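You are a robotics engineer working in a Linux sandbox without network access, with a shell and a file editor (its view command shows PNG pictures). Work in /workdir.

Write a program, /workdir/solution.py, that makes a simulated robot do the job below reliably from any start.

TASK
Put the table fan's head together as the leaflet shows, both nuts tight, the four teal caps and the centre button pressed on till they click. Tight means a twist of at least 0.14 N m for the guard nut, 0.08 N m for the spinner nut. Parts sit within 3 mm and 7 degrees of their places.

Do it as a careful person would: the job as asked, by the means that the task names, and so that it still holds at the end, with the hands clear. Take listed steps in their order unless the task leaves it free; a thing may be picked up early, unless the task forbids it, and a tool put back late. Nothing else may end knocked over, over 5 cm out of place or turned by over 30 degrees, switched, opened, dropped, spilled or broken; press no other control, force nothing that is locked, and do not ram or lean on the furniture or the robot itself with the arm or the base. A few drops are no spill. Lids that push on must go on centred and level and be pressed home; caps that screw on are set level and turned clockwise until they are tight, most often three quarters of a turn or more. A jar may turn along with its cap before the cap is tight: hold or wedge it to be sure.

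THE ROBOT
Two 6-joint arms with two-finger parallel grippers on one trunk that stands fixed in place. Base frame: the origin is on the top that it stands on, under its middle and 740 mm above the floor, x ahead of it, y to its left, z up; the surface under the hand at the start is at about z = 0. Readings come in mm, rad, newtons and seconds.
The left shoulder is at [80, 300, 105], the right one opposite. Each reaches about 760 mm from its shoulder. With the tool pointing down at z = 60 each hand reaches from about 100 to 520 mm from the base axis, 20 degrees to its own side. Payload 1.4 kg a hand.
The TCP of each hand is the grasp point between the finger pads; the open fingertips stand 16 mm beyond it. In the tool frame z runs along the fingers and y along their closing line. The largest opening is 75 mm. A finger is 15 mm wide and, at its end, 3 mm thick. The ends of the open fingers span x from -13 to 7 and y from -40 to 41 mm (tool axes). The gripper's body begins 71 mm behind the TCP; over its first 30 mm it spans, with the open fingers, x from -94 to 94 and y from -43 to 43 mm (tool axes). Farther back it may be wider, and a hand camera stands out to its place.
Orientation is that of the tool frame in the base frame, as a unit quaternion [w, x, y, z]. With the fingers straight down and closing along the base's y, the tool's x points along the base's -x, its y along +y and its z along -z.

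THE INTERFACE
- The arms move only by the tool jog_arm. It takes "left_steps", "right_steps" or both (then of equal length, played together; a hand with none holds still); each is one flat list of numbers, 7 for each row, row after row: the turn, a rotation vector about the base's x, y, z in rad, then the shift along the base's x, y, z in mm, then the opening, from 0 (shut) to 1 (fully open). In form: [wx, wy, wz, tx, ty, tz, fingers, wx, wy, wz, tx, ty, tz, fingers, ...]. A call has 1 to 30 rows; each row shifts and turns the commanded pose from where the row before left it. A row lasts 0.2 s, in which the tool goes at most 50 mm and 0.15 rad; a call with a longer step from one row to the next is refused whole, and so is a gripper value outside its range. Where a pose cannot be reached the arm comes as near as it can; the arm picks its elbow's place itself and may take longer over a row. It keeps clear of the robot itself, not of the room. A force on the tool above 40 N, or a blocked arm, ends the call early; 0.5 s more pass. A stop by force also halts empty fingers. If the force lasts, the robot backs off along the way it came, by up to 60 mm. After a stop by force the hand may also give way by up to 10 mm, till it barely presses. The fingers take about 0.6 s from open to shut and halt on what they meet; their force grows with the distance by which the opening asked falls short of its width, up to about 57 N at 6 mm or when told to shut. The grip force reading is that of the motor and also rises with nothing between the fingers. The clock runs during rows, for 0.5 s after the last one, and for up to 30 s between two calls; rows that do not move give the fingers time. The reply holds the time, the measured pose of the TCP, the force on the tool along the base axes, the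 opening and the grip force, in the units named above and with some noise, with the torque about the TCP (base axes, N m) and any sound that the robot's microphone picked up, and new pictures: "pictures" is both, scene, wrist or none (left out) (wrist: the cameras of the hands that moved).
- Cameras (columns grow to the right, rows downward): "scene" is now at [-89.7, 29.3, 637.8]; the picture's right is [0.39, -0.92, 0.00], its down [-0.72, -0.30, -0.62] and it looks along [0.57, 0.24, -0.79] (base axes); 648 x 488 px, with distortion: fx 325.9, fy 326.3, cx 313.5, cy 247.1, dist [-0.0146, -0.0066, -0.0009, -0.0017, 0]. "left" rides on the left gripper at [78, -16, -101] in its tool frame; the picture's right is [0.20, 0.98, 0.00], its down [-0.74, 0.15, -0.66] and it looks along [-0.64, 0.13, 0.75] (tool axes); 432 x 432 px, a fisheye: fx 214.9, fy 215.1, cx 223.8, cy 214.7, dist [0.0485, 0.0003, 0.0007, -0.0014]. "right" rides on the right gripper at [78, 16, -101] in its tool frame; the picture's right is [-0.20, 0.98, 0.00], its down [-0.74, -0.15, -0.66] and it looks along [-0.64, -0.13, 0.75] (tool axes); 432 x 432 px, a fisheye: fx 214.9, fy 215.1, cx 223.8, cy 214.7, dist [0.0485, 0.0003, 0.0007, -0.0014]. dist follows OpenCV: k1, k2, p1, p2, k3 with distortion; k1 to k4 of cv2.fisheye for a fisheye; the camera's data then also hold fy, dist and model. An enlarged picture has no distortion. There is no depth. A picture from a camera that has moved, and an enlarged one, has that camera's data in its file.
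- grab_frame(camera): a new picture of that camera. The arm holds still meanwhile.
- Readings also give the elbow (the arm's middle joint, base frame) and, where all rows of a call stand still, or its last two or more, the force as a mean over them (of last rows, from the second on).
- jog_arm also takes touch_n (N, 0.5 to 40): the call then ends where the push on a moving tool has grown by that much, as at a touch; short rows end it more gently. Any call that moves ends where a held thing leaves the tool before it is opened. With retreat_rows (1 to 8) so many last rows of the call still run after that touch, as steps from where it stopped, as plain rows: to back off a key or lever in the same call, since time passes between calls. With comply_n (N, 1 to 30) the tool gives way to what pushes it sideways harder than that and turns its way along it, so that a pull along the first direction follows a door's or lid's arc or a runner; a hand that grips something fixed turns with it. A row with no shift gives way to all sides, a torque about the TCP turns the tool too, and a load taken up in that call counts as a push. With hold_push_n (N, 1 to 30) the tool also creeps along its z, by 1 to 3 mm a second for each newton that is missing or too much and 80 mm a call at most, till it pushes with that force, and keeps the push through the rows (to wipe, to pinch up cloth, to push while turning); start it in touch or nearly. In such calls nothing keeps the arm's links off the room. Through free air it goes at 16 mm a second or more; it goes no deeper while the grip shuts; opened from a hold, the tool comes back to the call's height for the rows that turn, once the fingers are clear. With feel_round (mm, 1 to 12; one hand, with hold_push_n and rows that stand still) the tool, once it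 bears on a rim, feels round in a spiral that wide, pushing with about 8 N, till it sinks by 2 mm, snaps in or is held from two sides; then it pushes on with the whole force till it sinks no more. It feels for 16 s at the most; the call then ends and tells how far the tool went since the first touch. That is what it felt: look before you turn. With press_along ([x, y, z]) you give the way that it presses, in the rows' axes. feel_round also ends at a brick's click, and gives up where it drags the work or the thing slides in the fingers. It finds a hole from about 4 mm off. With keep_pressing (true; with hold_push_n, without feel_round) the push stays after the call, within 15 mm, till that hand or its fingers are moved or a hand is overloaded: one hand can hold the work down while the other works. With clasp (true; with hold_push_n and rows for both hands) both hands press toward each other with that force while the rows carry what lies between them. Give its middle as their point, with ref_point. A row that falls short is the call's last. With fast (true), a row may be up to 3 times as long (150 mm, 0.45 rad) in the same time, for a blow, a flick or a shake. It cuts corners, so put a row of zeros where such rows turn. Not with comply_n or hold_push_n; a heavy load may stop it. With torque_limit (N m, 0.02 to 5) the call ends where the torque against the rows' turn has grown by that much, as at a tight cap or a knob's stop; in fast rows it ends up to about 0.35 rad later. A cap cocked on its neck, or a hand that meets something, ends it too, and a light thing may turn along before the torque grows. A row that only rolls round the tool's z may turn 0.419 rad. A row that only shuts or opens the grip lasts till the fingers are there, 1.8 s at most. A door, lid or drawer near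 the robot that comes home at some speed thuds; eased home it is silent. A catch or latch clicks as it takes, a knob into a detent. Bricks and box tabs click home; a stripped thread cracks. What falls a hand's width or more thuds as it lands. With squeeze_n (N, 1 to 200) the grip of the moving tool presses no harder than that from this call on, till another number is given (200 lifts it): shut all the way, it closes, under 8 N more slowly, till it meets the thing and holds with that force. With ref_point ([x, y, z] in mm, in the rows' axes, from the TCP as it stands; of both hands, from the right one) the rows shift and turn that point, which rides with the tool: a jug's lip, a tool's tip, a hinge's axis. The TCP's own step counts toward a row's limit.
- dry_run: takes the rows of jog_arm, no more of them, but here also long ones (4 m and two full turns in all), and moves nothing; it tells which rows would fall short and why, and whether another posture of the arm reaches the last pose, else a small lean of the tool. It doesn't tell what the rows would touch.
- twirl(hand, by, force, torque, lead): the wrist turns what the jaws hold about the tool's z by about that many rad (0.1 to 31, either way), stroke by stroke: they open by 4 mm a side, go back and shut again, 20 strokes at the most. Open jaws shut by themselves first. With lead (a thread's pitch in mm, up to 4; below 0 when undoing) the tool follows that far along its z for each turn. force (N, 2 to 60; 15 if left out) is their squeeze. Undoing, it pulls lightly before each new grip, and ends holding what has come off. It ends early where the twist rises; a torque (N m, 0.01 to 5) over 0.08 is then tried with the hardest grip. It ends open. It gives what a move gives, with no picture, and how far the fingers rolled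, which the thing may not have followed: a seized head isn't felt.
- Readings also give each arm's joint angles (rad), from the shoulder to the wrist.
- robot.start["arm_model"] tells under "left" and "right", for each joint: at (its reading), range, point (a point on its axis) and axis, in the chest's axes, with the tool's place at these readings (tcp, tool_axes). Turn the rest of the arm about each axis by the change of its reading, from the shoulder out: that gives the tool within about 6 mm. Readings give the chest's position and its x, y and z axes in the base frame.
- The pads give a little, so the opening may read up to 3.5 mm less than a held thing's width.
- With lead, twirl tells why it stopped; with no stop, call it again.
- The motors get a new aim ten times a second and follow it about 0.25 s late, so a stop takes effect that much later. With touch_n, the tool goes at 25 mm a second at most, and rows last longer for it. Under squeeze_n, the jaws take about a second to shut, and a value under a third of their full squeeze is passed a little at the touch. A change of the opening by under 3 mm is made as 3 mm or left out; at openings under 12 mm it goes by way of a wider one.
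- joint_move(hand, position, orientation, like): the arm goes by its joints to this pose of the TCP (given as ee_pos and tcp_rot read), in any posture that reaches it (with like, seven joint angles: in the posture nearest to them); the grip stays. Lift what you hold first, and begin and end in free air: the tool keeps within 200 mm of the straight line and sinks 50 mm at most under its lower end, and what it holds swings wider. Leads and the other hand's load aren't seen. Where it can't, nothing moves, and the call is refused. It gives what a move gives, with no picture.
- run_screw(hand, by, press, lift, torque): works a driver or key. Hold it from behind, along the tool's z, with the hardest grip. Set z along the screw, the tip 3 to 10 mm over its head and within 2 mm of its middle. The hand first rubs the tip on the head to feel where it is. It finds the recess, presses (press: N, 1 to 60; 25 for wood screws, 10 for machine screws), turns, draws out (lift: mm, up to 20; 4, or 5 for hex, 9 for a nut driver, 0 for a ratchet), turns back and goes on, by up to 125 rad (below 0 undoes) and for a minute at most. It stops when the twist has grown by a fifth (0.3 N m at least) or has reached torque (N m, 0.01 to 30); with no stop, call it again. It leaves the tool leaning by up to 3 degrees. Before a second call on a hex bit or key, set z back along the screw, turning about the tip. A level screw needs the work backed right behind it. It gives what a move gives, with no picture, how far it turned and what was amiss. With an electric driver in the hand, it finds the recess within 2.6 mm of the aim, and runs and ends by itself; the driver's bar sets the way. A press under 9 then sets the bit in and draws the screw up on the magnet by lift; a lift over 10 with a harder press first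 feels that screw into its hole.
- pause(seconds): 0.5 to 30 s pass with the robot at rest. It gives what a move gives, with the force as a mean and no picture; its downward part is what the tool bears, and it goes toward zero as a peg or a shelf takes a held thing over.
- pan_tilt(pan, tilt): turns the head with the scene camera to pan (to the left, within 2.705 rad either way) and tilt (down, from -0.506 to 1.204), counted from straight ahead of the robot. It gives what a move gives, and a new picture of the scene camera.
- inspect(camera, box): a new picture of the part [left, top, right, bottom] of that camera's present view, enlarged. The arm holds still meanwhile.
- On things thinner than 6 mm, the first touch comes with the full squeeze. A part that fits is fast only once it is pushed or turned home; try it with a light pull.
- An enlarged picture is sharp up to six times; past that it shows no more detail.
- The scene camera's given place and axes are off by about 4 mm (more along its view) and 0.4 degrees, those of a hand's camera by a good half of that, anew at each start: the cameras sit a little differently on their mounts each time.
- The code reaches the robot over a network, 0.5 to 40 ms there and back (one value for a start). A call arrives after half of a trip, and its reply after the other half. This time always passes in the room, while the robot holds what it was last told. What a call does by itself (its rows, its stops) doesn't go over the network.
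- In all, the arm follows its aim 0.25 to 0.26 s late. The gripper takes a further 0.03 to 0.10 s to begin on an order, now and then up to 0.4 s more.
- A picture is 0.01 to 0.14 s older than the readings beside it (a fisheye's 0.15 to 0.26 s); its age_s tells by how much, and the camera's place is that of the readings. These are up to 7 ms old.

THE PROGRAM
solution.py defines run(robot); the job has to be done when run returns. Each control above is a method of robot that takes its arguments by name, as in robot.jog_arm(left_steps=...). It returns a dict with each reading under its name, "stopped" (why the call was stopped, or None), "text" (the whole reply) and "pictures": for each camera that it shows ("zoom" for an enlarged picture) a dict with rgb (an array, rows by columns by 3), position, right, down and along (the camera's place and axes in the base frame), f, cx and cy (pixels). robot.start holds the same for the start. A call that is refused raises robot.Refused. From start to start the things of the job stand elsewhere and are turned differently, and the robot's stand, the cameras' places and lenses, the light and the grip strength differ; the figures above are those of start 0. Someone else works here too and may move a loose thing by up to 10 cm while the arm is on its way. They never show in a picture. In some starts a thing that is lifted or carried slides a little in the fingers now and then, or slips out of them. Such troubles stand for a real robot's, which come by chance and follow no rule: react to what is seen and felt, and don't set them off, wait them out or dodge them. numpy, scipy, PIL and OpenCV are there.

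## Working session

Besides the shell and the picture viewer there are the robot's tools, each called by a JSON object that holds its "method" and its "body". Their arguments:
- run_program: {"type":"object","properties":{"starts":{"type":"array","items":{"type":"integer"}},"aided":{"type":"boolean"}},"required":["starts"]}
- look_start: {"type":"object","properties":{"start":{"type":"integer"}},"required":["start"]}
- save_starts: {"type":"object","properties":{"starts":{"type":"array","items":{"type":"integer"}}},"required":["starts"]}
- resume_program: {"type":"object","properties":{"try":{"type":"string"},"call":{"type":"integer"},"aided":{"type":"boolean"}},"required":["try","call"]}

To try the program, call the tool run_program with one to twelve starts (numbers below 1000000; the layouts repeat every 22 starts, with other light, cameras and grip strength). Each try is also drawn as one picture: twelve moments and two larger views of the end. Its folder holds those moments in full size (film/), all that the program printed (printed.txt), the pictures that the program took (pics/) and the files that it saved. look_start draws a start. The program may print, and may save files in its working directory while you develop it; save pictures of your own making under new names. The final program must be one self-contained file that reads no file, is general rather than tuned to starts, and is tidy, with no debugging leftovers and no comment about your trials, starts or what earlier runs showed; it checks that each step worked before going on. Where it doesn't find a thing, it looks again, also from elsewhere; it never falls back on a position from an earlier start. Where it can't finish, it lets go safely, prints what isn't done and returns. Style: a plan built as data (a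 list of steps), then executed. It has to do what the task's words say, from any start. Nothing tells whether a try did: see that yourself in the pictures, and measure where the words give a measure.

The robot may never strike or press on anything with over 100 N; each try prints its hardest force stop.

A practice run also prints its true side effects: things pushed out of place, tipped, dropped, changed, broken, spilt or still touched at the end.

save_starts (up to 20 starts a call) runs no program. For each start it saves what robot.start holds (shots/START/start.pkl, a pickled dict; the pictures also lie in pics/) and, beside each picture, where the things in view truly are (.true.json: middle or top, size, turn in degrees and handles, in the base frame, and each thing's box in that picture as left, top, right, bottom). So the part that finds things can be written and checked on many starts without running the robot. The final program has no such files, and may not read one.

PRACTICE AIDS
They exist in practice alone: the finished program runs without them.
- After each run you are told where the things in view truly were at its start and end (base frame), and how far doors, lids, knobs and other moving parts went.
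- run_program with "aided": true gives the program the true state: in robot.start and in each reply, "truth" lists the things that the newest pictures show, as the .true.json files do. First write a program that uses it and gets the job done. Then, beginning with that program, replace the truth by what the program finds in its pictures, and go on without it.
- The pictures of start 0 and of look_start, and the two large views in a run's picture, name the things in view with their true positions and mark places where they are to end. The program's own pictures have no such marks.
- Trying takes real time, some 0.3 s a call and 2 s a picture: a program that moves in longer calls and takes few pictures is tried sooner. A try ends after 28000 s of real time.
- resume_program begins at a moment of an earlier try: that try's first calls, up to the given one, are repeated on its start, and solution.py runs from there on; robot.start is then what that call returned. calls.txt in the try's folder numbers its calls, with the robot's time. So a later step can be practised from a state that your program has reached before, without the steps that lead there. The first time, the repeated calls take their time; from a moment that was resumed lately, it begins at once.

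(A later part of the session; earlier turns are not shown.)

```bash
cd /workdir/dev && sed -n 1080,1650p clean_out.py
```

```text
    def laid(self, image, z):
        if z not in self.levels:
            self.levels[z] = self.view.pixels(np.dstack([GRID, np.full(GRID.shape[:2], z)]))
        return sample(image, self.levels[z])

    def seen(self, z):
        return self.laid(self.free, z) * self.near

    def spots(self, kind, most=8):
        """The likeliest places of things of this kind, on or next to the board, each with its score."""
        look = LOOKS[kind]
        like, foot = look.likeness(self.tints) * self.free, BOARD + look.feet[0]
        score = 1.0
        for inner, outer, height in look.bands:
            seen = np.maximum(band_mean(self.seen(foot + height), inner, outer), 0.75)
            score = score * band_mean(self.laid(like, foot + height) * self.near, inner, outer).clip(0) / seen
        around = np.minimum(self.laid(like, foot), self.laid(like, foot + look.bands[0][2]))
        edge = max(outer for _, outer, _ in look.bands) * 1.15 + 4
        score = score ** (1 / len(look.bands)) - band_mean(around, edge, edge + 8)
        score *= np.minimum(band_mean(self.bare, kind.radius, kind.radius + 24) / 0.15, 1) * (GRID[..., 1] > OWN_SIDE)
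        found = []
        while len(found) < most and score.max() > 0.3:
            cell = np.unravel_index(np.argmax(score), score.shape)
            found.append((float(score[cell]), np.r_[GRID[cell], foot]))
            score[np.linalg.norm(GRID - GRID[cell], axis=-1) < min(1.8 * kind.radius, 45) + 3] = 0
        return found


# ---------------------------------------------------------------- looking and moving among the parts

FREE = 12.0
RESTING = (6, 6, 1.5, 0.01, 0.01, 0.3)
TIPPED = (8, 8, 5, 0.2, 0.2, 0.3)


class Bench:
    """The hand among the parts."""

    def __init__(self, robot):
        self.robot, self.hand, self.bulk = robot, Hand(robot), HandBulk()
        self.arm, self.parts, self.housing = self.hand.arm, [], None
        self.held, self.in_hand, self.came_from = None, None, None

    def others(self, *left_out):
        return [part for part in self.parts if part is not self.held and part not in left_out]

    def moving_points(self):
        points = self.bulk.points(max(self.hand.opening, self.hand.width))
        if self.held:
            points = np.vstack([points, carry(self.in_hand, skin(self.held.kind.mesh, 9.0))])
        return points

    def room_along(self, path, points, rings):
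        """The least clearance of the tool's points, from the rings and the board, on a path of joint readings."""
        least = 30.0
        for start, end in zip(path, path[1:]):
            count = 1 + int(np.abs(end - start) @ [50, 50, 35, 20, 15, 10])
            for k in range(count + 1):
                there = carry(self.arm.true_pose(start + (end - start) * k / count), points)
                least = min(least, clearance(there, rings), there[:, 2].min() - BOARD)
        return least

    def allowed(self, path):
        """Whether the robot agrees to the path of joint readings."""
        shares = np.arange(0, 1, 1 / np.clip(28 // len(path), 1, 4))
        stops = [start + (end - start) * share for start, end in zip(path, path[1:]) for share in shares] + [path[-1]] * 2
        poses = [self.arm.read_pose(joints) for joints in stops]
        try:
            text = self.robot.dry_run(left_steps=self.hand.flat([gap(b, a) for a, b in zip(poses, poses[1:])]))["text"]
        except self.robot.Refused:
            return False
        return "fall short" not in text

    def raised(self, tool, joints, height):
        """Joint readings with the fingertips at least that high, leaning more or drawn back where need be."""
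        tip = carry(tool, TIP)
        if tip[2] >= height:
            return joints
        for more, back in ((0, 0), (5, 0), (10, 0), (15, 10), (10, 30), (20, 30), (10, 60), (25, 60), (15, 100)):
            point = np.r_[tip[:2], height] - back * heading(self.arm.bearing(tip))
            found = self.arm.solve(pose(point, tool[:3, :3] @ turn([0, -more * DEG, 0])) @ pose(-TIP), joints, 0.02)
            if found is not None:
                return found
        return None

    def rise(self, by):
        """Lifts the empty fingers straight up."""
        hand = self.hand
        path = [self.raised(hand.at, hand.joints, hand.tip[2] + by * share) for share in (0.5, 1.0)]
        hand.drive([joints for joints in path if joints is not None], 10.0, after=0)

    def arches(self, ends, points, rings, wanted):
        """Paths up, across and down between the ends, each with how far it falls short of the wanted clearance."""
        for height in (0, 60, 90, 120, 150, 175, 200, 230):
            up, down = (self.raised(self.arm.true_pose(joints), joints, height) for joints in ends)
            if up is not None and down is not None:
                legs = zip(([ends[0], up], [up, down], [down, ends[1]]), (wanted[0], FREE, wanted[1]))
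                lack = max((least - self.room_along(leg, points, rings)) / max(1.5, least - 3) for leg, least in legs)
                yield lack, [ends[0], up, down, ends[1]]

    def detours(self, ends, points, rings, wanted):
        """Paths between the ends, found by random steps from both; once in the open, they stay there."""
        trees, dice = [[([joints], least)] for joints, least in zip(ends, wanted)], np.random.default_rng(0)
        for count in range(1200):
            tree, other = trees[count % 2], trees[1 - count % 2]
            path, least = max((tree[k] for k in dice.integers(len(tree), size=2)), key=lambda branch: branch[1])
            tool = self.arm.true_pose(path[-1])
            step = dice.normal([0, 0, 1, 0, 0]) * dice.choice([0.4, 1.0]) * [30, 30, 25, 0.3, 0.1]
            azimuth, lean = stance_of(tool) + step[3:]
            goal = gripping(carry(tool, TIP) + step[:3], azimuth, np.clip(lean, 0, 65 * DEG))
            joints = self.arm.solve(goal, path[-1], 0.02)
            if joints is not None and self.room_along([path[-1], joints], points, rings) >= least:
                path, least = path + [joints], np.clip(self.room_along([joints, joints], points, rings) - 1, least, FREE)
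                tree.append((path, least))
                rest, also = other[dice.integers(len(other))]
                if min(least, also) == FREE and self.room_along([joints, rest[-1]], points, rings) >= FREE:
                    yield self.shortened((path + rest[::-1])[::1 - 2 * (count % 2)], points, rings)

    def shortened(self, path, points, rings):
        """The path without those corners that can be cut freely."""
        short = path[:1]
        for corner, beyond in zip(path[1:], path[2:]):
            if self.room_along([short[-1], beyond], points, rings) < FREE:
                short.append(corner)
        return short + path[-1:]

    def travel(self, goal):
        """Takes the hand to the goal over, or else round, whatever stands between."""
        ends = [self.hand.here(), self.arm.solve(goal, self.arm.home, -0.2)]
        if ends[1] is None:
            raise Trouble("a pose is out of reach")
        points, rings = self.moving_points(), rings_of(self.others())
        rooms = [self.room_along([joints, joints], points, rings) for joints in ends]
        wanted = [min(FREE, room - 0.2 * abs(room) - 0.3) for room in (rooms[0], max(rooms[1], -2.0))]

        def paths():
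            arches = []
            for lack, path in self.arches(ends, points, rings, wanted):
                arches.append((-lack, path))
                if lack <= 0:
                    yield path
            yield from itertools.islice(self.detours(ends, points, rings, wanted), 5)
            yield from (path for merit, path in best_first(arches) if -1 < merit < 0)

        path = next(filter(self.allowed, paths()), None)
        if path is None:
            raise Trouble("no free way for the hand")
        self.hand.trim(0.5)
        self.hand.drive(path[1:], 12.0 if len(path) > 4 else 22.0 if self.held else 35.0, after=0)
        self.hand.rest()
        self.hand.trim(0.4)

    def screens(self, part):
        """The fingers and the parts that may hide some of this one from the camera."""
        eye, found = (self.hand.at @ self.hand.mount)[:3, 3], [self.hand.fingers()]
        middle, size = part.ball
        for other in self.parts:
            centre, radius = other.ball
            share = np.clip((centre - eye) @ (middle - eye) / np.sum((middle - eye) ** 2), 0, 1)
            if other is not part and np.linalg.norm(eye + share * (middle - eye) - centre) < radius + share * size:
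                found.append(other.screen)
        return found

    def sight(self, part, reach, sigma, guesses=None, level=False, view=None):
        """Fits the part, from the guessed poses, to an enlarged picture of where it is expected."""
        mesh = part.kind.mesh
        view = view or self.hand.zoom(carry(part.at, mesh.points), reach + 2)
        if view is None:
            return Fit(part.at, np.zeros((6, 6)), 0.0, 0), None
        screens = self.screens(part)
        fit = locate(view, mesh, guesses or [part.at], reach, sigma, screens, level)
        if part.kind.wire and part.host is None:
            fit = by_wires(view, part.kind, fit, sigma, screens)
        return fit, view

    def sight_lying(self, part, reach, doubt=0.0):
        """Finds a loose part within reach of where it is thought to lie; tells whether it did."""
        if part.fallen and part.kind.radius < 30:
            return self.sight_fallen(part, max(reach, 8))
        if part.kind is COVERED_GUARD and not part.tipped:
            return self.sight_covered(part)
        kind, look = part.kind, LOOKS[part.kind]
        standing = not part.tipped and part.place[2] < BOARD + 20
        if not standing:
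            fit, _ = self.sight(part, reach, TIPPED)
        else:
            eye, middle = (self.hand.at @ self.hand.mount)[:3, 3], part.ball[0]
            moves = [(middle - eye) * (BOARD + foot - part.place[2]) / (middle - eye)[2] for foot in look.feet]
            guesses = [at for move in moves for at in turned(shifted(part.at, move), kind, 12)]
            fit, view = self.sight(part, reach, RESTING, guesses, level=True)
            if kind.period and view:
                fit, _ = self.sight(part, 1, RESTING, turned(fit.at, kind, 3), level=True, view=view)
            if part.fallen and view and fit.quality < look.trusted:
                guesses = [fit.at @ pose(rot=turn(tilt * DEG * heading(way * DEG)))
                           for tilt in (12, 24) for way in range(0, 360, 45)]
                (fit, _), standing = self.sight(part, 10, TIPPED, guesses, view=view), False
        if fit.quality < look.trusted + doubt or fit.count < 25 + kind.radius:
            return False
        part.at = upright(fit.at[:3, 3], yaw_of(fit.at)) if standing else fit.at
        return True

    def sight_covered(self, guard):
        """Finds the rear guard about its place, tipped by what lies on its far side; tells whether it did."""
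        away, view, fits = self.arm.bearing(guard.place), None, []
        foot = guard.place - 40 * heading(away)
        guard.at = upright(foot + 25 * UP, away + 135 * DEG)
        for tilt, swing in itertools.product((12, 18, 24), range(-30, 31, 15)):
            tipped = pose(foot + 0.8 * tilt * UP, turn(heading(away + (swing + 90) * DEG) * tilt * DEG))
            guesses = [tipped @ upright((0, 0, 0), away + angle * DEG) for angle in range(95, 176, 10)]
            fit, view = self.sight(guard, 45, (15, 15, 8, 0.15, 0.15, 0.2), guesses, level=True, view=view)
            fits.append(fit)
        fits.sort(key=lambda found: -found.quality)
        fit, _ = self.sight(guard, 5, TIPPED, [found.at for found in fits[:3]], view=view)
        guard.at = fit.at
        return fit.quality > LOOKS[guard.kind].trusted + 0.07 and fit.count > 25 + guard.kind.radius

    def sight_fallen(self, part, reach, doubt=0.0):
        """Finds a small part that may lie in any way within reach of its place; tells whether it did."""
        kind, middle, view, fits = part.kind, part.ball[0], None, []
        for tilt in (0, 25, 45, 65, 90, 115, 135, 180)[:5 if kind in (SPACER, GUARD_NUT) else None]:
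            axes = [turn(heading(way) * tilt * DEG) for way in np.arange(16 if tilt % 180 else 1) * 22.5 * DEG]
            guesses = [at for rot in axes for at in turned(lying(kind, middle, rot), kind, 4)]
            fit, view = self.sight(part, reach, TIPPED, guesses, level=True, view=view)
            fits.append(fit)
        axis = part.at[:3, 2]
        fit = max(fits, key=lambda found: found.count * (found.quality - 0.33) * (1 + 0.08 * found.at[:3, 2] @ axis))
        at, look = fit.at, LOOKS[kind]
        if fit.quality < look.trusted + doubt or fit.count < 25 or not look.has_hue(view, carry(at, kind.mesh.points)):
            return False
        if kind in (SPACER, GUARD_NUT) and at[2, 2] < 0:
            at = at @ pose(kind.height * UP, turn([math.pi, 0, 0]))
        part.at = at if tilt_of(at) > 10 * DEG else upright(at[:3, 3], yaw_of(at))
        return True


def best_first(ways):
    """Those pairs of a merit and a way that have a merit, sorted by it."""
    return sorted((way for way in ways if way[0] is not None), key=lambda way: -way[0])


def turned(at, kind, step):
    """The pose at all turns that look different, so close that the part's rim goes about step mm from one to the next."""
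    count = math.ceil(kind.period * kind.radius / step) if kind.period else 1
    return [at @ upright((0, 0, 0), wrap(k / count, 1) * (kind.period or 0)) for k in range(count)]


def deepened(at, eye, shares):
    """The pose at several distances along the line of sight."""
    return [shifted(at, (at[:3, 3] - eye) * share) for share in shares]


# ---------------------------------------------------------------- finding the parts

COUNTS = {REAR_GUARD: 1, FRONT_GUARD: 1, PROPELLER: 1, GUARD_NUT: 1, BUTTON: 1, SPINNER_NUT: 1, CAP: 4, STAND: 1, SPACER: 1}
LOOKOUTS = [(490, -8), (340, -20), (200, -50), (170, -12)]
SPARE_LOOKOUTS = [(340, 2), (490, -10), (490, 3), (470, -22), (420, -35), (270, -35), (180, -70), (180, 15)]
CALIBRATION_STANCES = [(-110, 100, 165, 0, 25), (-10, 0, 160, 0, 35), (0, 0, 145, 40, 35),
                       (0, 0, 145, -40, 35), (0, 0, 180, 0, 50), (-45, 0, 130, 0, 18),
                       (65, -15, 170, 15, 45), (-75, 40, 100, -30, 25), (-60, -50, 130, 35, 28)]
UNCALIBRATED = (10, 10, 10, 0.1, 0.1, 0.1)
DEPTHS = (0, -0.03, 0.03, -0.06, 0.06)


class Finder(Bench):
    """Finds the parts, and the arm's own errors."""

    def __init__(self, robot):
        super().__init__(robot)
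        self.bare = np.zeros(GRID.shape[:2], bool)

    def all_of(self, kind):
        return [part for part in self.parts if part.kind is kind]

    def charts(self, lookouts):
        """A chart from each lookout (distance from the arm's base, bearing in degrees) that the hand can get to."""
        hand = self.hand
        for distance, bearing in lookouts:
< truncated lines 279-285 >
...pping(point, bearing * DEG, lean * DEG))
            except Trouble as trouble:
                continue
            chart = Chart(hand.frame(), carry(hand.at, finger_mesh(hand.width).points).reshape(2, -1, 3))
            yield chart

    def find_housing(self):
        for chart in self.charts([(300, -15)] + LOOKOUTS + SPARE_LOOKOUTS):
            for _, place in chart.spots(HOUSING, 3):
                part = Part(HOUSING, pose(place))
                guesses = [at for start in deepened(part.at, chart.view.eye, DEPTHS) for at in turned(start, HOUSING, 12)]
                fit, _ = self.sight(part, 40, UNCALIBRATED, guesses)
                if fit.quality > LOOKS[HOUSING].trusted:
                    part.at = upright(np.r_[fit.at[:2, 3], BOARD], yaw_of(fit.at))
                    self.housing, self.parts = part, [part]
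                    return
        raise Trouble("the housing is not to be seen")

    def find_fingers(self):
        """Corrects the camera's mount by where the fingers show in its pictures; tells whether they did."""
        hand, mesh, sigma = self.hand, finger_mesh(self.hand.width), (3, 3, 3, 1e-5, 1e-5, 1e-5)
        sides = np.array([-1, 1]) * (hand.width / 2 + 3)
        tips = [carry(hand.at, [(x, y, z) for x in (-20, 7) for z in (-20, 16)]) for y in sides]
        both, *each = [hand.zoom(points) for points in (np.vstack(tips), *tips)]
        fit = locate(both, mesh, deepened(hand.at, both.eye, (0, -0.02, 0.02)), 6, sigma)
        fit = refine(each, mesh, fit.at, hand.at, sigma, reaches=(8, 6, 4, 3))
        if fit.quality > 0.35:
            hand.mount = inverse(fit.at) @ both.camera
        return fit.quality > 0.35

    def calibrate(self):
        """Learns the arm's errors from the housing, seen in several postures."""
        hand, housing, fingers_found = self.hand, self.housing, False
        out, hand.opening = heading(self.arm.bearing(housing.place)), FULL_OPENING
        for along, beside, height, swing, lean in CALIBRATION_STANCES:
            point = housing.place + along * out + beside * np.cross(UP, out) + height * UP
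            try:
                self.travel(gripping(point, self.arm.bearing(point) + swing * DEG, lean * DEG))
            except Trouble as trouble:
                continue
            fingers_found = fingers_found or self.find_fingers()
            learnt = len(self.arm.sightings)
            guesses = deepened(housing.at, (hand.at @ hand.mount)[:3, 3], DEPTHS if learnt < 3 else (0,))
            fit, view = self.sight(housing, 6 if learnt >= 3 else 16 if learnt else 30, UNCALIBRATED, guesses)
            if fit.quality > 0.45:
                self.arm.learn(view.joints, view.read, fit, housing.at)
        if len(self.arm.sightings) < 6 or not fingers_found:
            raise Trouble("too few pictures show the housing and the fingers clearly")
        housing.at = self.arm.anchor() @ housing.at

    def is_taken(self, part):
        """Whether another known thing stands where this one is thought to be."""
        middle = part.ball[0][None]
        for other in self.others(part):
            if {part.kind, other.kind} not in ({BUTTON, STAND}, {SPACER, PEG}):
                rings = other.rings()
                rings = rings[rings[:, 4] < BOARD + 40] * [1, 1, 0, 1, 0, 1] + [0, 0, 0, 0, 0, 30]
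                if clearance(middle, rings) < 0.6 * min(part.kind.radius, 20):
                    return True
        return False

    def recognise(self, part, chart, near=None):
        """Looks for the part in the chart, wherever no other known thing stands; tells whether it was found."""
        spots = chart.spots(part.kind)
        if near is not None:
            spots.append((0.51, np.r_[near[:2], BOARD]))
            spots.sort(key=lambda spot: np.linalg.norm(spot[1] - near) / 400 - spot[0])
        tried = 0
        for score, place in spots:
            part.at = pose(place)
            if tried < 3 and not self.is_taken(part):
                tried += 1
                found = self.sight_lying(part, max(14 * part.fallen, 6 + 0.15 * part.kind.radius), 0.05)
                if not found and score > 0.5 and part.kind in (BUTTON, CAP, SPINNER_NUT) and not part.fallen:
                    found = self.sight_fallen(part, 14, 0.1)
                if found and not self.is_taken(part):
                    return True
        return False

    def missing(self):
        found = [REAR_GUARD if part.kind is COVERED_GUARD else part.kind for part in self.parts]
        return [kind for kind, count in COUNTS.items() if found.count(kind) < count]

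    def survey(self):
        """Finds all the parts, and the bare stretches of the board."""
        for number, chart in enumerate(self.charts(LOOKOUTS + SPARE_LOOKOUTS), 1):
            self.bare |= chart.bare > 0.5
            for kind in self.missing():
                while kind in self.missing() and self.recognise(part := Part(kind, np.eye(4)), chart):
                    self.parts.append(part)
            if number > len(LOOKOUTS) and REAR_GUARD in self.missing():
                if self.recognise(part := Part(COVERED_GUARD, np.eye(4)), chart):
                    self.parts.append(part)
            if number >= len(LOOKOUTS) and set(self.missing()) <= {STAND}:
                return
        raise Trouble("not to be seen: " + ", ".join(kind.name for kind in self.missing() if kind is not STAND))

    def search(self, part):
        """Finds a part again that is not where it was."""
        last = part.at
        distance, bearing = np.linalg.norm((part.place - self.arm.pivots[0])[:2]), self.arm.bearing(part.place) / DEG
        nearby = [(distance - 30, bearing), (distance - 110, bearing + 12), (distance + 30, bearing - 12)]
        for chart in self.charts(nearby + LOOKOUTS + SPARE_LOOKOUTS):
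            if self.recognise(part, chart, last[:3, 3]):
                return
            part.at = last
        raise Trouble(f"the {part.kind.name} is not to be seen")


# ---------------------------------------------------------------- taking parts and putting them down

HELD = (1.5, 1.5, 1.5, 0.04, 0.04, 0.04)
SLID = (5, 5, 5, 0.2, 0.2, 0.2)
LEANS = np.array([0, 8, 16, 22, 26, 30, 33, 37, 41, 45, 47, 49, 52, 55, 56.3, 57.5, 59, 61]) * DEG
OVERTURNED, TUMBLE_LEANS = 55 * DEG, np.array([-34, -22, 0, 22, 37, 48]) * DEG
NOSE, DRAW, GUARD_PULL = np.array([1.5, 0.0, 16.0]), 60.0, 155.0


class Grip:
    """Where the fingertips take a part (one of the points, in its frame), how wide it is there, and the best and the
    greatest lean at which it can be fitted.

    The fingers open by so much beyond that width to take the part, and to let go of it.
    """

    def __init__(self, points, width, lean, squeeze, spare=(14.0, 14.0), most=90):
        self.points, self.width, self.squeeze = np.array(points, float), width, squeeze
        self.lean, self.most = lean * DEG, most * DEG
        self.opening, self.parting = width + np.array(spare)


GRIPS = {
    REAR_GUARD: Grip([at + 36.7 * UP for at in PIN_PLACES], 6, 41, 200, (22, 22)),
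    COVERED_GUARD: Grip([PIN_PLACES[0] * 0.95 + 39 * UP], 6, 41, 200, (18, 22)),
    GUARD_NUT: Grip([(0, 0, 3.5)], 39, 30, 30),
    SPACER: Grip([(0, 0, 3)], 15, 30, 25),
    PROPELLER: Grip([(0, 0, 13), (0, 0, 15), (0, 0, 17)], 30, 33, 40),
    SPINNER_NUT: Grip([(0, 0, 3)], 25, 37, 30),
    FRONT_GUARD: Grip([(0, 0, 37.5)], 44, 33, 40),
    CAP: Grip([(0, 0, 9.4)], 15, 33, 25, (11, 6), 49),
    BUTTON: Grip([(0, 0, 9)], 34, 33, 35),
}


class Seat:
    """Where a part belongs on its host.

    On its way down the part passes gates (height over the seat, how closely it must be lined up there) with the push (N);
    it lies by itself at the height rest. turns are the angles at which it fits, if not at all; swing is how the hand
    had best be turned there.
    """

    def __init__(self, host, place, gates, rest=0.0, push=2.0, turns=(), swing=0.0):
        self.host, self.local, self.gates, self.rest, self.push = host, pose(place), gates, rest, push
        self.turns, self.swing, self.rise = np.array(turns) * DEG, swing * DEG, gates[0][0] + 8
        self.keyed, self.part, self.failures = bool(turns), None, 0

    @property
    def at(self):
        return self.host.at @ self.local

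    def fitting(self, angle):
        """The angle nearest to this one at which the part fits."""
        return angle - self.keyed * wrap(angle, 90 * DEG)

    def receive(self, part, height=0.0, angle=0.0):
        """From now on the part counts as sitting here, that high and turned by about the angle."""
        part.host, part.local = self.host, self.local @ upright(height * UP, self.fitting(angle))


def spot_seat(at, turns=()):
    """A seat on the bare board."""
    return Seat(Part(None, at), (0, 0, 0), [(6, 2.0)], turns=turns)


def awkwardness(at):
    """How far a part that is let go of in this pose is from standing upright; on its side it is half way there."""
    return np.interp(tilt_of(at) / DEG, (0, 30, 55, 90, 135, 180), (0, 20, 150, 80, 250, 170))


class Handler(Finder):
    """Takes parts and carries them."""

    def merit(self, tool, rise, points, rings, least=3.0, best_swing=0.0, margin=0.03):
        """How well the tool can stand here and rise; None if it cannot."""
        merit = 0.0
        for height in (rise, 0):
            joints = self.arm.solve(shifted(tool, height * UP), self.arm.home, margin)
            if joints is None:
                return None
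            merit += np.interp(self.arm.room(joints), (-0.25, 0.03, 0.25), (-12, 0, 3))
        there, rings = carry(tool, points), rings[rings[:, 5] > carry(tool, TIP)[2] - 1]
        low = there[np.linalg.norm(there - carry(tool, TIP), axis=1) > 60, 2].min() - BOARD
        room = min(low, *(clearance(there + height * UP, rings, 12) for height in (0, 15, 30, 50, 75)))
        swing = wrap(stance_of(tool)[0] - self.arm.bearing(tool[:3, 3]))
        merit += 0.4 * (clearance(there, SHOULDER, 30) - 30)
        return merit + room - (4.5 if best_swing else 1.5) * abs(swing - best_swing) if room > least else None

    def set_ways(self, part, in_hand, seat):
        """The tool's poses that put a part on its seat, the best first, each with its merit.

        A part that is in the hand already needs less room to spare.
        """
        turns, ease = seat.turns, float(self.held is part)
        if not seat.keyed:
            straight = self.arm.bearing(seat.at[:3, 3]) - stance_of(seat.at @ inverse(in_hand))[0]
            turns = straight + np.arange(-75, 76, 7.5) * DEG
        rings = rings_of(self.others(part))
        points, rings = self.bulk.points(GRIPS[part.kind].parting), rings[rings[:, 5] > seat.at[2, 3] + 2]
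        ways = []
        for tool in (seat.at @ upright((0, 0, 0), angle) @ inverse(in_hand) for angle in turns):
            merit = self.merit(shifted(tool, seat.rest * UP), seat.rise - seat.rest, points, rings,
                               least=-1.8 - 2 * ease, best_swing=seat.swing, margin=-0.1 - 0.1 * ease)
            view = clearance(np.linspace(carry(tool, TIP), (tool @ self.hand.mount)[:3, 3], 30)[4:], rings, 4.0)
            if merit is not None and view > -4.5 - 3 * ease:
                ways.append((merit + 1.5 * (view - 4), tool))
        return best_first(ways)

    def grips(self, part, rings, leans=LEANS):
        """The tool's poses that take a part, the best first, each with its merit."""
        grip, ways = GRIPS[part.kind], []
        points = self.bulk.points(grip.opening)
        for point, higher in zip(carry(part.at, grip.points), grip.points[:, 2] - grip.points[0, 2]):
            if part.tipped:
                azimuths = math.atan2(part.at[1, 2], part.at[0, 2]) + np.array([0, math.pi])
            else:
                azimuths = self.arm.bearing(point) + np.arange(-75, 76, 15) * DEG
            for tool in (gripping(point, azimuth, lean) for azimuth in azimuths for lean in leans):
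                merit = self.merit(tool, 8, points, rings, margin=-0.17)
                if merit is not None:
                    lean = stance_of(inverse(part.at) @ tool)[1]
                    cost = (0.3 * abs(lean - grip.lean) + 3 * max(0, lean - grip.most)) / DEG + 1.5 * higher
                    ways.append((merit - cost, tool))
        return best_first(ways)

    def ways_to_take(self, part, seat):
        """The tool's poses that take the part so that it can be put on the seat, the best first, each with its merit."""
        ways, onward = [], {}
        for merit, tool in self.grips(part, rings_of(self.others(part))):
            in_part = inverse(part.at) @ tool
            key = len(onward) if seat.keyed else (round(stance_of(in_part)[1] / DEG), round(carry(in_part, TIP)[2]))
            if key not in onward:
                onward[key] = self.set_ways(part, inverse(in_part), seat)
            ways += [(merit + further, tool) for further, _ in onward[key][:1]]
        return best_first(ways)

    def first_allowed(self, ways):
        """The best of the ways to take a part that the robot agrees to, or None."""
        for _, tool in ways[:30]:
            low = self.arm.nearest(tool, self.arm.home)[0]
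            high = self.raised(tool, low, 100)
            if high is not None and self.allowed([self.hand.here(), high, low]):
                return tool
        return None

    def reach_for(self, part, tool):
        """Lowers the open fingers round the part by sight; tells whether it was where the tool's pose takes it."""
        hand, planned, tip = self.hand, part.at, carry(tool, TIP)
        point = min(GRIPS[part.kind].points, key=lambda point: np.linalg.norm(carry(planned, point) - tip))
        above = self.raised(tool, self.arm.nearest(tool, self.arm.home)[0], tip[2] + 32)
        if above is None:
            raise Trouble(f"no way to come down on the {part.kind.name}")
        hand.opening = GRIPS[part.kind].opening
        self.travel(self.arm.true_pose(above))
        for reach, rise in ((12, 15), (4, 0)):
            if not self.sight_lying(part, reach):
                self.rise(20)
                self.search(part)
                return False
            move = carry(part.at, point) - carry(planned, point)
            goal = shifted(tool, move + rise * UP)
            elsewhere = np.linalg.norm(move) > 8 or tilt_of(inverse(planned) @ part.at) > 15 * DEG
            if elsewhere or self.arm.nearest(goal, hand.joints)[1] > 0.1 + rise / 5:
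                return False
            hand.settle(goal, *((2.0, 3.0) if rise else (0.7, 1.0)))
        return True

    def close_on(self, part, tool):
        """Grips the part with the tool in that pose; tells whether it did."""
        hand, grip = self.hand, GRIPS[part.kind]
        if not self.reach_for(part, tool):
            return False
        hand.set_fingers(0, squeeze_n=grip.squeeze)
        if abs(hand.width - grip.width + 1) > 3:
            hand.set_fingers(grip.opening)
            self.rise(22)
            return False
```

```bash
cd /workdir/dev && sed -n 1650,2252p clean_out.py | head -c 29500
```

```text
            return False
        if part.kind is SPACER and not part.fallen and part.place[2] > BOARD + PEG_SHOULDER / 2 and not self.all_of(PEG):
            self.parts.append(Part(PEG, pose(np.r_[part.place[:2], BOARD])))
        self.held, self.in_hand, self.came_from, part.fallen = part, inverse(hand.at) @ part.at, part.at, False
        self.check_grip()
        return True

    def pick_up(self, part, tool):
        """Grips the part with the tool in that pose and lifts it; tells whether it did."""
        if not self.close_on(part, tool):
            return False
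        self.hand.glide(shifted(self.hand.at, 15 * UP), 6.0)
        self.check_hold()
        return True

    def take(self, part, seat):
        """Takes the part and lifts it; where no grip suits the seat, the part is first put in a handier place or pose."""
        for _ in range(8):
            if tilt_of(part.at) > OVERTURNED:
                self.tumble(part)
            elif (tool := self.first_allowed(self.ways_to_take(part, seat))) is not None:
                if self.pick_up(part, tool):
                    return
            elif seat.host.kind is not None and self.grips(part, rings_of(self.others(part))):
                self.move_aside(part, seat)
            else:
                self.draw_out(part)
        raise Trouble(f"no way to take the {part.kind.name}")

    def has_hold(self):
        return self.held is not None and self.hand.width > 0.55 * GRIPS[self.held.kind].width - 1.5

    def check_grip(self):
        if not self.has_hold():
            raise Trouble(f"the {self.held.kind.name} is not between the fingers")

    def check_hold(self):
        """Finds how the held part sits in the fingers; gives the picture in which that showed."""
        part, hand = self.held, self.hand
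        self.check_grip()
        part.at = hand.at @ self.in_hand
        fit, view = self.sight(part, 3, HELD)
        if fit.quality < LOOKS[part.kind].trusted:
            guesses = [hand.at @ pose(TIP, turn([0, angle * DEG, 0])) @ pose(-TIP) @ self.in_hand
                       for angle in (0, -7, 7, -15, 15, -25, 25)]
            fit, view = max((fit, view), self.sight(part, 10, SLID, guesses), key=lambda found: found[0].quality)
        if fit.quality > 0.3:
            part.at, self.in_hand = fit.at, inverse(hand.at) @ fit.at
        return view

    def bring(self, seat):
        """Carries the held part to above its seat; gives the angle at which it is to go on."""
        for _, tool in self.set_ways(self.held, self.in_hand, seat)[:5]:
            above = shifted(tool, seat.rise * UP)
            if self.allowed([self.hand.here(), *(self.arm.nearest(goal, self.arm.home)[0] for goal in (above, tool))]):
                self.travel(above)
                return yaw_of(inverse(seat.at) @ tool @ self.in_hand)
        raise Trouble(f"no way to set the {self.held.kind.name}")

    def release(self):
        """Opens the fingers and lifts them off."""
        part, hand = self.held, self.hand
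        part.at, self.held = hand.at @ self.in_hand, None
        hand.set_fingers(GRIPS[part.kind].parting)
        self.rise(22)

    def is_handy(self, part, others):
        """Whether the part can be taken well from where it lies, even with the guards on."""
        cage = Part(CAGE, pose(REAR_GUARD_FOOT * UP), self.housing)
        if np.linalg.norm((part.place - cage.place)[:2]) < CAGE.radius + part.kind.radius + 3:
            return False
        ways = self.grips(part, rings_of(others + [cage]), LEANS[4:10])
        return bool(ways) and ways[0][0] > 7

    def suits(self, part, spot, seat):
        """Whether the part can be put on the spot, and taken from there well, also for the seat if one is given."""
        if not (self.set_ways(part, self.in_hand, spot) if self.held is part else self.ways_to_take(part, spot)):
            return False
        if part.kind.radius > 60:
            return True
        before, part.at = part.at, spot.at
        handy = self.is_handy(part, self.others(part)) and (seat is None or self.ways_to_take(part, seat))
        part.at = before
        return bool(handy)

    def bare_places(self, part):
        """Places on the bare board with room for the part, the nearest and the roomiest first."""
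        radius = part.kind.radius
        bare = band_mean(self.bare.astype(np.float32), 0, min(radius, 40) + 12) > 0.97
        distance = np.linalg.norm(GRID - self.arm.pivots[0, :2], axis=-1)
        places = GRID[bare & (distance > 270) & (distance < 600)][::7]
        taken = [(other.place[:2], 115 if other is self.housing else other.kind.radius) for other in self.others(part)]
        room = np.min([np.linalg.norm(places - middle, axis=1) - radius - size for middle, size in taken], 0)
        origin = self.came_from if self.held is part else part.at
        cost = np.linalg.norm(places - origin[:2, 3], axis=1) - 6 * np.minimum(room, 32)
        tried = []
        for place in places[room > 12][np.argsort(cost[room > 12])]:
            if len(tried) < 25 and all(np.linalg.norm(place - before) > 25 + 2 * len(tried) for before in tried):
                tried.append(place)
                yield np.r_[place, BOARD]

    def free_spot(self, part, seat):
        """A seat on the bare board that suits the part: for a big one, the place that it came from."""
        if part.kind.radius > 60 and self.held is part:
            return spot_seat(upright(np.r_[self.came_from[:2, 3], BOARD], yaw_of(self.came_from)), (0,))
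        for place in self.bare_places(part):
            if self.suits(part, spot := spot_seat(pose(place)), seat):
                return spot
        raise Trouble(f"no room on the board for the {part.kind.name}")

    def lay_down(self, tool):
        """Lowers the held part onto the board, with the tool in that pose, and lets go of it."""
        part, hand = self.held, self.hand
        hand.settle(shifted(tool, 4 * UP), 2.0, 1.5)
        tool[:2, 3] = hand.at[:2, 3]
        hand.follow([tool, tool], 3.0, [0, 0.7])
        self.release()
        if not self.sight_lying(part, 8):
            part.fallen = True
            self.search(part)

    def move_aside(self, part, seat=None):
        spot = self.free_spot(part, seat)
        if self.held is not part:
            self.take(part, spot)
        angle = self.bring(spot)
        self.check_hold()
        self.lay_down(spot.at @ upright((0, 0, 0), angle) @ inverse(self.in_hand))

    def turning_place(self, part, points, rings):
        """A bare place for the part, and an azimuth at which the hand can lean far both ways there."""
        places = (*self.bare_places(part), np.r_[part.ball[0][:2], BOARD])
        for most, place in itertools.product(TUMBLE_LEANS[:-3:-1], places):
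            ways = []
            for azimuth in self.arm.bearing(place) + np.arange(-90, 91, 15) * DEG:
                tools = [gripping(place + 7 * UP, azimuth, lean, PAD) for lean in (TUMBLE_LEANS[0], most)]
                merits = [self.merit(tool, 35, points, rings) for tool in tools]
                ways.append((None if None in merits else sum(merits), azimuth))
            if best_first(ways) and self.is_handy(Part(part.kind, pose(place)), self.others(part)):
                return place, best_first(ways)[0][1]
        raise Trouble(f"no room on the board to turn the {part.kind.name} over")

    def tumble(self, part):
        """Takes a part that has fallen over and lays it down again, turned toward upright by up to a quarter turn."""
        points, rings = self.bulk.points(GRIPS[part.kind].opening), rings_of(self.others(part))
        place, facing = self.turning_place(part, points, rings)
        on_end = abs(part.at[2, 2]) > 0.985
        azimuths = math.atan2(part.at[1, 2], part.at[0, 2]) + np.arange(0, 360, 15 if on_end else 180) * DEG
        ways = []
        for tool in (gripping(part.ball[0], azimuth, lean, PAD) for azimuth in azimuths for lean in TUMBLE_LEANS):
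            if (merit := self.merit(tool, 8, points, rings, margin=-0.17)) is not None:
                ends = [pose(rot=leaning(0, lean)) @ inverse(tool) @ part.at for lean in TUMBLE_LEANS]
                ways.append((merit - min(map(awkwardness, ends)), tool))
        tool = self.first_allowed(best_first(ways))
        if tool is None:
            self.draw_out(part)
        elif self.pick_up(part, tool):
            leans = np.arange(-34, 58, 2) * DEG
            ends = [lying(part.kind, place, leaning(facing, lean) @ self.in_hand[:3, :3]) for lean in leans]
            for tool in (at @ inverse(self.in_hand) for at in sorted(ends, key=awkwardness)):
                if self.merit(tool, 14, points, rings) is not None:
                    self.travel(shifted(tool, 14 * UP))
                    part.fallen = True
                    return self.lay_down(tool)
            raise Trouble(f"no way to lay the {part.kind.name} down")

    def ways_to_draw(self, part):
        """Poses in which the shut hand, on its side, hooks behind the part or bears on it: the best first, with pulls."""
        points, rings, ways = self.bulk.points(0.0), rings_of(self.others(part)), []
        top = np.r_[part.ball[0][:2], part.rings()[:, 5].max()]
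        azimuths, hook = self.arm.bearing(top) + np.arange(-90, 91, 15) * DEG, min(part.kind.radius, 17) + 4
        for azimuth, lean, roll, behind in itertools.product(azimuths, (45, 55), (-90, -60, 60, 90), (hook, 0)):
            out = -heading(azimuth)
            tool = pose(top - behind * out, leaning(azimuth, lean * DEG) @ turn([0, 0, roll * DEG])) @ pose(-NOSE)
            path = [self.arm.solve(shifted(tool, back * out + up * UP), self.arm.home, -0.1)
                    for back, up in ((DRAW, 10), (0, 8), (0, 0), (DRAW, 0))]
            if all(joints is not None for joints in path) and (room := self.room_along(path, points, rings)) > 2:
                track = np.r_[top[:2], BOARD + 5] + np.linspace(15, 55, 5)[:, None] * out
                end = track[-1, :2]
                gain = min(math.dist(end, self.housing.place[:2]), 140) - max(math.dist(end, self.arm.pivots[0, :2]), 600)
                bare = self.bare[np.linalg.norm(GRID - end, axis=-1) < 30].mean()
                room += min(clearance(track, rings, 90) - part.kind.radius, 5)
                ways.append((room + 0.3 * gain + 40 * bare + 15 * (behind > 0), (tool, DRAW * out, path)))
        return ((tool, pull) for _, (tool, pull, path) in best_first(ways)[:6] if self.allowed([self.hand.here(), *path]))

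    def draw_out(self, part):
        """Draws a part that no grip reaches over the board, out from under the guard or nearer to the arm."""
        hand, planned = self.hand, part.ball[0]
        tool, pull = next(self.ways_to_draw(part), (None, None))
        if tool is None or planned[2] > BOARD + 30:
            self.search(part)
            raise Trouble(f"no way to get at the {part.kind.name}")
        hand.opening = 0.0
        self.travel(away := shifted(tool, pull + 10 * UP))
        hand.settle(shifted(tool, pull / 2 + 10 * UP), 2.0, 2.0)
        if self.sight_lying(part, 12) and np.linalg.norm(part.ball[0] - planned) < 15:
            tool = shifted(tool, part.ball[0] - planned)
            hand.settle(shifted(tool, 7 * UP), 1.5, 1.5)
            hand.sink(shifted(tool, -4 * UP), 1.0)
            hand.follow([shifted(hand.at, share * pull) for share in (0.25, 0.5, 0.75, 1.0)], 3.0, [0.7] * 4)
            part.at = shifted(part.at, 0.6 * pull)
            hand.ease()
            hand.glide(shifted(hand.at, 14 * UP), 4.0)
        hand.glide(away, 6.0)
        part.fallen = True
        self.search(part)

    def clear_the_way(self):
        """Moves those parts aside that the guards would put out of reach."""
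        for part in list(self.parts):
            near = np.linalg.norm((part.place - self.housing.place)[:2]) < 160
            small = part.kind in (GUARD_NUT, SPINNER_NUT, SPACER, CAP, BUTTON)
            if near and small and not self.is_handy(part, [self.housing]):
                self.move_aside(part)

    def uncover(self):
        """Where something lies on the rear guard, draws that out from under it by a pin and keeps it in the fingers."""
        hand = self.hand
        for guard in self.all_of(COVERED_GUARD):
            if self.held is not guard:
                tool = self.first_allowed(self.grips(guard, rings_of(self.others(guard))))
                if tool is None or not self.close_on(guard, tool):
                    raise Trouble("no hold on the covered guard")
            start, middle = self.came_from @ inverse(self.in_hand), carry(self.came_from, UP * guard.kind.height / 2)
            pulls = [-GUARD_PULL * heading(self.arm.bearing(middle) + swing * DEG) for swing in range(-30, 31, 2)]
            pull = max(pulls, key=lambda by: min(math.dist((middle + by)[:2], other.place[:2]) - other.kind.radius
                                                 for other in self.others()))
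            hand.glide(shifted(start, pull), 5.0)
            self.check_hold()
            self.came_from = guard.at
            hand.glide(shifted(hand.at, 15 * UP), 3.0)
            self.check_hold()
            guard.kind = REAR_GUARD


# ---------------------------------------------------------------- fitting parts

HOST = np.array([1.5, 1.5, 1.5, 0.01, 0.01, 0.02])
ALL_ROUND = np.vstack([np.eye(3), -np.eye(3), [(x, y, z) for x in (-0.7, 0.7) for y in (-0.7, 0.7) for z in (-0.7, 0.7)]])
STROKE, PITCH = 56 * DEG, 1.0


def is_astray(seat, there, most):
    """Whether a part with this pose in the seat's frame lies over most mm beside it, or is turned off it."""
    return math.hypot(*there[:2, 3]) > most or seat.keyed and abs(wrap(yaw_of(there), 90 * DEG)) > 4.5 * DEG


class Fitter(Handler):
    """Sets parts on their seats, screws them tight and presses them home."""

    def seen_seat(self, seat, close):
        """The seat's pose as it shows from here, in a picture of its host and in the close one."""
        host, mesh, screens = seat.host, seat.host.kind.mesh, self.screens(seat.host)
        fit, view = self.sight(host, 3, HOST)
        for far in (1, 2):
            if view is not None and (far == 1 or fit.quality < 0.4):
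                starts = [shifted(host.at, 2.5 * far * way) for way in ALL_ROUND]
                fits = [refine([view], mesh, at, host.at, far * HOST, screens, (8, 6, 4, 3, 2)) for at in starts]
                fit = max(fit, *fits, key=lambda found: found.quality)
        if fit.quality < 0.33:
            return seat.at
        fit = refine([view, close or view], mesh, fit.at, host.at, HOST, screens, (14, 8, 5, 3, 2))
        host.local = host.local @ upright((0, 0, 0), 0.5 * yaw_of(inverse(host.at) @ fit.at))
        return fit.at @ seat.local

    def shown_on(self, seat):
        """Where the held part shows in the seat's frame."""
        return inverse(self.seen_seat(seat, self.check_hold())) @ self.held.at

    def line_up(self, seat, angle, gate, within):
        """Brings the held part, turned by the angle, by sight to just over a gate; gives its pose on the seat."""
        for tries_left in range(4, -1, -1):
            home = self.seen_seat(seat, self.check_hold()) @ upright((0, 0, 0), angle)
            if not seat.keyed:
                home = home @ upright((0, 0, 0), yaw_of(inverse(home) @ self.held.at))
            miss = gap(self.held.at, home @ pose(gate * UP))
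            off, height = math.hypot(*miss[:2]), miss[2]
            if math.hypot(*miss[3:5]) > 6 * DEG:
                raise Trouble(f"the {self.held.kind.name} has slid in the fingers")
            in_line = off < within * (1.8 - tries_left / 5) and 0 < height < 4.5 and np.linalg.norm(miss[3:]) < 1.5 * DEG
            if in_line or not tries_left:
                return home
            height = 5.0 if off > within + 1.5 or height < 0.5 else min(max(height - 1.5, 2.2), 3.0)
            self.hand.settle(home @ pose((gate + height) * UP) @ inverse(self.in_hand), 0.7 * within, 1.5, 5)

    def feel(self, seat, home, depth):
        """Slides the held part to and fro across its place on the seat, till it sinks by about the depth."""
        hand, drift, top = self.hand, np.zeros(3), self.hand.at[2, 3]
        level = (inverse(home) @ hand.at @ self.in_hand)[2, 3]
        for count in range(10):
            aside = (2.2 + 0.2 * count) * heading(2.7 * count)
            part = shifted(home @ upright((level - 0.5) * UP, seat.keyed * 2.5 * DEG * math.sin(1.9 * count)), drift + aside)
            hand.follow([part @ inverse(self.in_hand)], 1.0, [0.7 * seat.push], after=0)
            off = (hand.at @ self.in_hand - home)[:3, 3]
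            if hand.at[2, 3] < top - 0.7 * depth:
                break
            drift[:2] -= 0.3 * off[:2]

    def let_down(self, seat, home, gate, floor):
        """Lets the held part down through a gate as far as the floor; tells whether it then shows below the gate."""
        hand, depth = self.hand, min(3.5, gate - floor)

        def tool(height):
            return home @ pose(height * UP) @ inverse(self.in_hand)

        hand.sink(tool(gate - depth), seat.push)
        for tries_left in range(3, -1, -1):
            there = self.shown_on(seat)
            home = self.held.at @ inverse(there) @ upright((0, 0, 0), seat.fitting(yaw_of(there)))
            if is_astray(seat, there, 5.0) or there[2, 3] >= gate - depth / 2 and not tries_left:
                hand.ease()
                hand.settle(tool(gate + 6), 2.0, 1.5)
                return False
            if there[2, 3] < gate - depth / 2:
                break
            self.feel(seat, home, depth)
        if there[2, 3] > floor + 4:
            hand.glide(tool(floor + 3), 4.0)
        if there[2, 3] > floor + 1 and floor == seat.rest:
            hand.sink(tool(floor), seat.push)
        return True

    def set_on(self, part, seat):
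        """Takes the part and lets it down on its seat; it stays in the fingers."""
        if self.held is part and (seat.failures in (2, 4) or not self.set_ways(part, self.in_hand, seat)):
            self.move_aside(part, seat)
        seat.failures += 1
        if self.held is not part:
            self.take(part, seat)
        angle = self.bring(seat)
        for (gate, within), floor in zip(seat.gates, [below + 3 for below, _ in seat.gates[1:]] + [seat.rest]):
            if not any(self.let_down(seat, self.line_up(seat, angle, gate, within), gate, floor) for _ in range(2)):
                raise Trouble(f"the {part.kind.name} does not go on")

    def seen_on(self, part, seat):
        """Where the part, with the fingers off it, shows in its seat's frame; None if it does not show."""
        kind = part.kind
        fit, view = self.sight(part, 4, HELD, [part.at] if kind.radius > 30 else turned(part.at, kind, 3))
        if fit.quality < 0.8 * LOOKS[kind].trusted:
            return None
        there = inverse(self.seen_seat(seat, view)) @ fit.at
        return there

    def confirm(self, part, seat):
        """Checks by sight that the part, just let go of, sits on its seat."""
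        for _ in range(3):
            there = self.seen_on(part, seat)
            if there is not None and not is_astray(seat, there, 2.5) and there[2, 3] < 1.8 and tilt_of(there) < 4 * DEG:
                break
            self.rise(12)
        else:
            if there is not None:
                part.at = seat.at @ there
                raise Trouble(f"the {part.kind.name} does not sit right")
            there = inverse(seat.at) @ part.at
        seat.receive(part, 0.0, yaw_of(there))

    def slip_on(self, part, seat):
        """Puts on a part that lies on its seat by its weight."""
        self.set_on(part, seat)
        self.hand.ease()
        self.release()
        self.confirm(part, seat)

    def close_cage(self, front, seat):
        """Puts the front guard on; from then on both guards are one thing to the camera."""
        self.slip_on(front, seat)
        self.parts.remove(front)
        seat.host.kind = CAGE

    def arc(self, tool_at, end):
        """The tool's poses, given by their azimuth, from here to the end azimuth or as far as the arm gets."""
        poses, joints, start = [], self.hand.joints, stance_of(self.hand.at)[0]
        for azimuth in np.linspace(start, end, 1 + math.ceil(abs(end - start) / 0.135 + 1e-6))[1:]:
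            joints = self.arm.solve(tool_at(azimuth), joints, 0.03)
            if joints is not None:
                poses.append(tool_at(azimuth))
            elif poses:
                break
            else:
                joints = self.hand.joints
        return poses

    def start_thread(self, nut, seat):
        """Sets the nut on its thread, turns it, and checks that it then holds against a light pull."""
        hand, bearing = self.hand, self.arm.bearing(seat.at[:3, 3])
        if self.held is not nut or math.dist((hand.at @ self.in_hand)[:3, 3], carry(seat.at, seat.rest * UP)) > 4:
            self.set_on(nut, seat)
        first, axis = hand.at, nut.place

        def tool_at(azimuth):
            return upright(axis, azimuth - stance_of(first)[0]) @ pose(-axis) @ first

        poses = [first] + self.arc(tool_at, bearing - STROKE)
        hand.follow(poses, 12.0, [3.0] * len(poses))
        hand.rest()
        hand.ease()
        low = hand.at
        hand.follow([low], 10.0, [-1.3], after=2)
        hand.rest()
        caught = hand.at[2, 3] - low[2, 3] < 3
        if not caught and self.shown_on(seat)[2, 3] > seat.rest + 2:
            hand.glide(shifted(low, 12 * UP), 4.0)
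            raise Trouble(f"the {nut.kind.name} does not catch its thread")
        hand.follow([low])
        self.release()
        seat.receive(nut, seat.rest)

    def screw(self, nut, seat, twist):
        """Runs the nut down its thread, stroke by stroke, and tightens it with the twist (N m)."""
        hand, bearing, grip = self.hand, self.arm.bearing(nut.place), GRIPS[nut.kind]
        height, stiff, hand.opening = (inverse(seat.at) @ nut.at)[2, 3], False, grip.opening

        def tool_at(azimuth):
            return gripping(seat.at[:3, 3] + (height + 3.5) * UP - 2.5 * heading(azimuth), azimuth, grip.lean)

        azimuth = np.clip(stance_of(hand.at)[0], bearing - 40 * DEG, bearing + 40 * DEG)
        self.travel(shifted(tool_at(azimuth), 16 * UP))
        hand.settle(tool_at(azimuth), 1.5, 2.0)
        for stroke in range(50):
            hand.opening = grip.opening
            hand.follow(self.arc(tool_at, bearing + (0.5 if stiff else 1) * STROKE), 30.0, before=1)
            if stiff or stroke % 4 == 0:
                hand.rest()
                hand.trim(0.5)
                there = self.seen_on(nut, seat)
                height = height if there is None else max(there[2, 3], 0.0)
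            if stiff and height < 1.3:
                if self.tighten(tool_at, twist):
                    hand.set_fingers(grip.opening)
                    self.rise(22)
                    seat.receive(nut)
                    return
                stiff = False
            else:
                hand.opening = 0.0
                poses = self.arc(tool_at, bearing - STROKE)
                hand.follow(poses, 30.0, before=1, after=2, squeeze_n=14, torque_limit=0.6 * twist)
                stiff, height = bool(hand.stopped), max(0.0, height - PITCH * STROKE / math.pi)
            seat.receive(nut, height)
        raise Trouble(f"the {nut.kind.name} does not get tight")

    def tighten(self, tool_at, twist):
        """Turns on in small steps till the twist is felt, as the mean of three of them; tells whether it was."""
        hand, felt, azimuth = self.hand, [0.0, 0.0], stance_of(self.hand.at)[0]
        hand.settle(tool_at(azimuth), 1.0, 1.2)
        hand.set_fingers(0, squeeze_n=45)
        width = hand.width
        for step in range(1, 16):
            hand.follow([tool_at(azimuth - step * 4 * DEG)], 10.0, [0.7], after=2)
            felt.append(hand.moment[2])
            if np.mean(felt[-3:]) > twist or hand.width < width - 1.5:
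                break
        hand.ease()
        return np.mean(felt[-3:]) > twist

    def push_home(self, most):
        """Pushes the held part straight down, harder and harder up to most (N), till it clicks; tells whether it did."""
        hand, start = self.hand, self.hand.at
        with contextlib.suppress(Trouble):
            for push in np.arange(7, most, 2.0):
                if not hand.has_clicked():
                    hand.follow([shifted(start, (hand.at[2, 3] - start[2, 3] - 0.5) * UP)], 6.0, [push], after=3)
        hand.follow([start], 10.0)
        hand.ease()
        return hand.has_clicked()

    def grip_anew(self, part, height):
        """Opens the fingers a little round a part that sits on its seat, and takes it again at that height."""
        hand, stance = self.hand, stance_of(self.hand.at)
        for _ in range(3):
            hand.set_fingers(GRIPS[part.kind].width + 3.5)
            for _ in range(2):
                fit, _ = self.sight(part, 4, HELD)
                part.at = fit.at if fit.quality > 0.3 else part.at
                hand.settle(gripping(carry(part.at, height * UP), *stance), 0.8, 0.5)
            hand.set_fingers(0, squeeze_n=40)
            self.in_hand = inverse(hand.at) @ part.at
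            if self.has_hold():
                return
        raise Trouble(f"the {part.kind.name} is not between the fingers")

    def snap_on(self, part, seat, most, higher_grips):
        """Sets the part on and pushes it till it clicks; where a finger bears on the guard first, it is gripped higher."""
        self.hand.sounds.clear()
        self.set_on(part, seat)
        part.at = self.hand.at @ self.in_hand
        clicked = self.push_home(most)
        for height in higher_grips:
            if not clicked:
                self.grip_anew(part, height)
                clicked = self.push_home(most)
        if not clicked:
            self.hand.glide(shifted(self.hand.at, seat.rise * UP), 3.0)
            raise Trouble(f"the {part.kind.name} does not click")
        low = self.hand.at
        self.release()
        seat.receive(part)
        self.work_loose(low)

    def work_loose(self, low):
        """Where a fingertip stays down, wedged between a cap and a wire, turns the hand to and fro under a light pull."""
        hand, tip = self.hand, carry(low, TIP)
        outward = math.atan2(*(tip - self.housing.place)[1::-1])
        along_rim = math.copysign(DEG, math.sin(2 * (stance_of(low)[0] - outward)))
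        for angle, pull in ((4, 22), (8, 22), (-2, 26), (10, 26), (-4, 30), (12, 30)):
            if hand.tip[2] < tip[2] + 7:
                joints = self.raised(upright(tip, angle * along_rim) @ pose(-tip) @ low, hand.joints, tip[2] + pull)
                hand.drive([] if joints is None else [joints], 10.0)

    def snap_cap_on(self, seat, most):
        """Presses on that one of the loose caps which is the handiest for the pin."""
        if seat.part is None:
            caps = [cap for cap in self.all_of(CAP) if cap.host is None]
            seat.part = best_first(((self.ways_to_take(cap, seat) or [(-99, None)])[0][0], cap) for cap in caps)[0][1]
        self.snap_on(seat.part, seat, most, (11.3, 12.0, 12.5))

    def recover(self):
        """Brings things into a known state after a step has gone wrong."""
        hand, part = self.hand, self.held
        hand.rest()
        self.hand.ease()
        if part is not None and not self.has_hold():
            part.at, self.held = pose(np.r_[(hand.at @ self.in_hand)[:2, 3], BOARD]), None
            part.fallen = True
            hand.set_fingers(GRIPS[part.kind].opening)
            self.rise(30)
            self.search(part)
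        elif part is None:
            hand.set_fingers(hand.width + 10)
            self.rise(22)

    def withdraw(self):
        """Puts down what is still held and takes the hand clear of the fan."""
        if self.has_hold():
            self.move_aside(self.held)
        next(self.charts(LOOKOUTS[-1:] + LOOKOUTS), None)


# ---------------------------------------------------------------- the job

GUARD_NUT_TWIST, SPINNER_NUT_TWIST = 0.33, 0.21
QUARTERS = (0, 90, 180, 270)


def preparation(fitter):
    return [
        ("find the housing", fitter.find_housing),
        ("learn the arm's errors", fitter.calibrate),
        ("find the parts", fitter.survey),
        ("clear the way for the guards", fitter.clear_the_way),
        ("free the rear guard", fitter.uncover),
    ]


def assembly(fitter):
    """The leaflet's steps, each as its name, its action and that action's arguments."""
    housing = fitter.housing
    rear, guard_nut, spacer, propeller, spinner, front, button = (
        fitter.all_of(kind)[0] for kind in (REAR_GUARD, GUARD_NUT, SPACER, PROPELLER, SPINNER_NUT, FRONT_GUARD, BUTTON))
    collar = Seat(housing, 65 * UP, [(50, 3.0), (12, 0.6)], rest=6.0, swing=45)
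    shaft_end = Seat(housing, 107 * UP, [(8, 0.6)], rest=6.4, swing=45)
    return [
        ("put the rear guard on", fitter.slip_on, rear,
         Seat(housing, REAR_GUARD_FOOT * UP, [(53, 2.5), (15, 1.2), (2.5, 0.4)], push=1.0, turns=QUARTERS)),
        ("start the guard nut", fitter.start_thread, guard_nut, collar),
        ("tighten the guard nut", fitter.screw, guard_nut, collar, GUARD_NUT_TWIST),
        ("put the spacer on", fitter.slip_on, spacer, Seat(housing, 77 * UP, [(38, 0.6)])),
        ("put the propeller on", fitter.slip_on, propeller, Se
```

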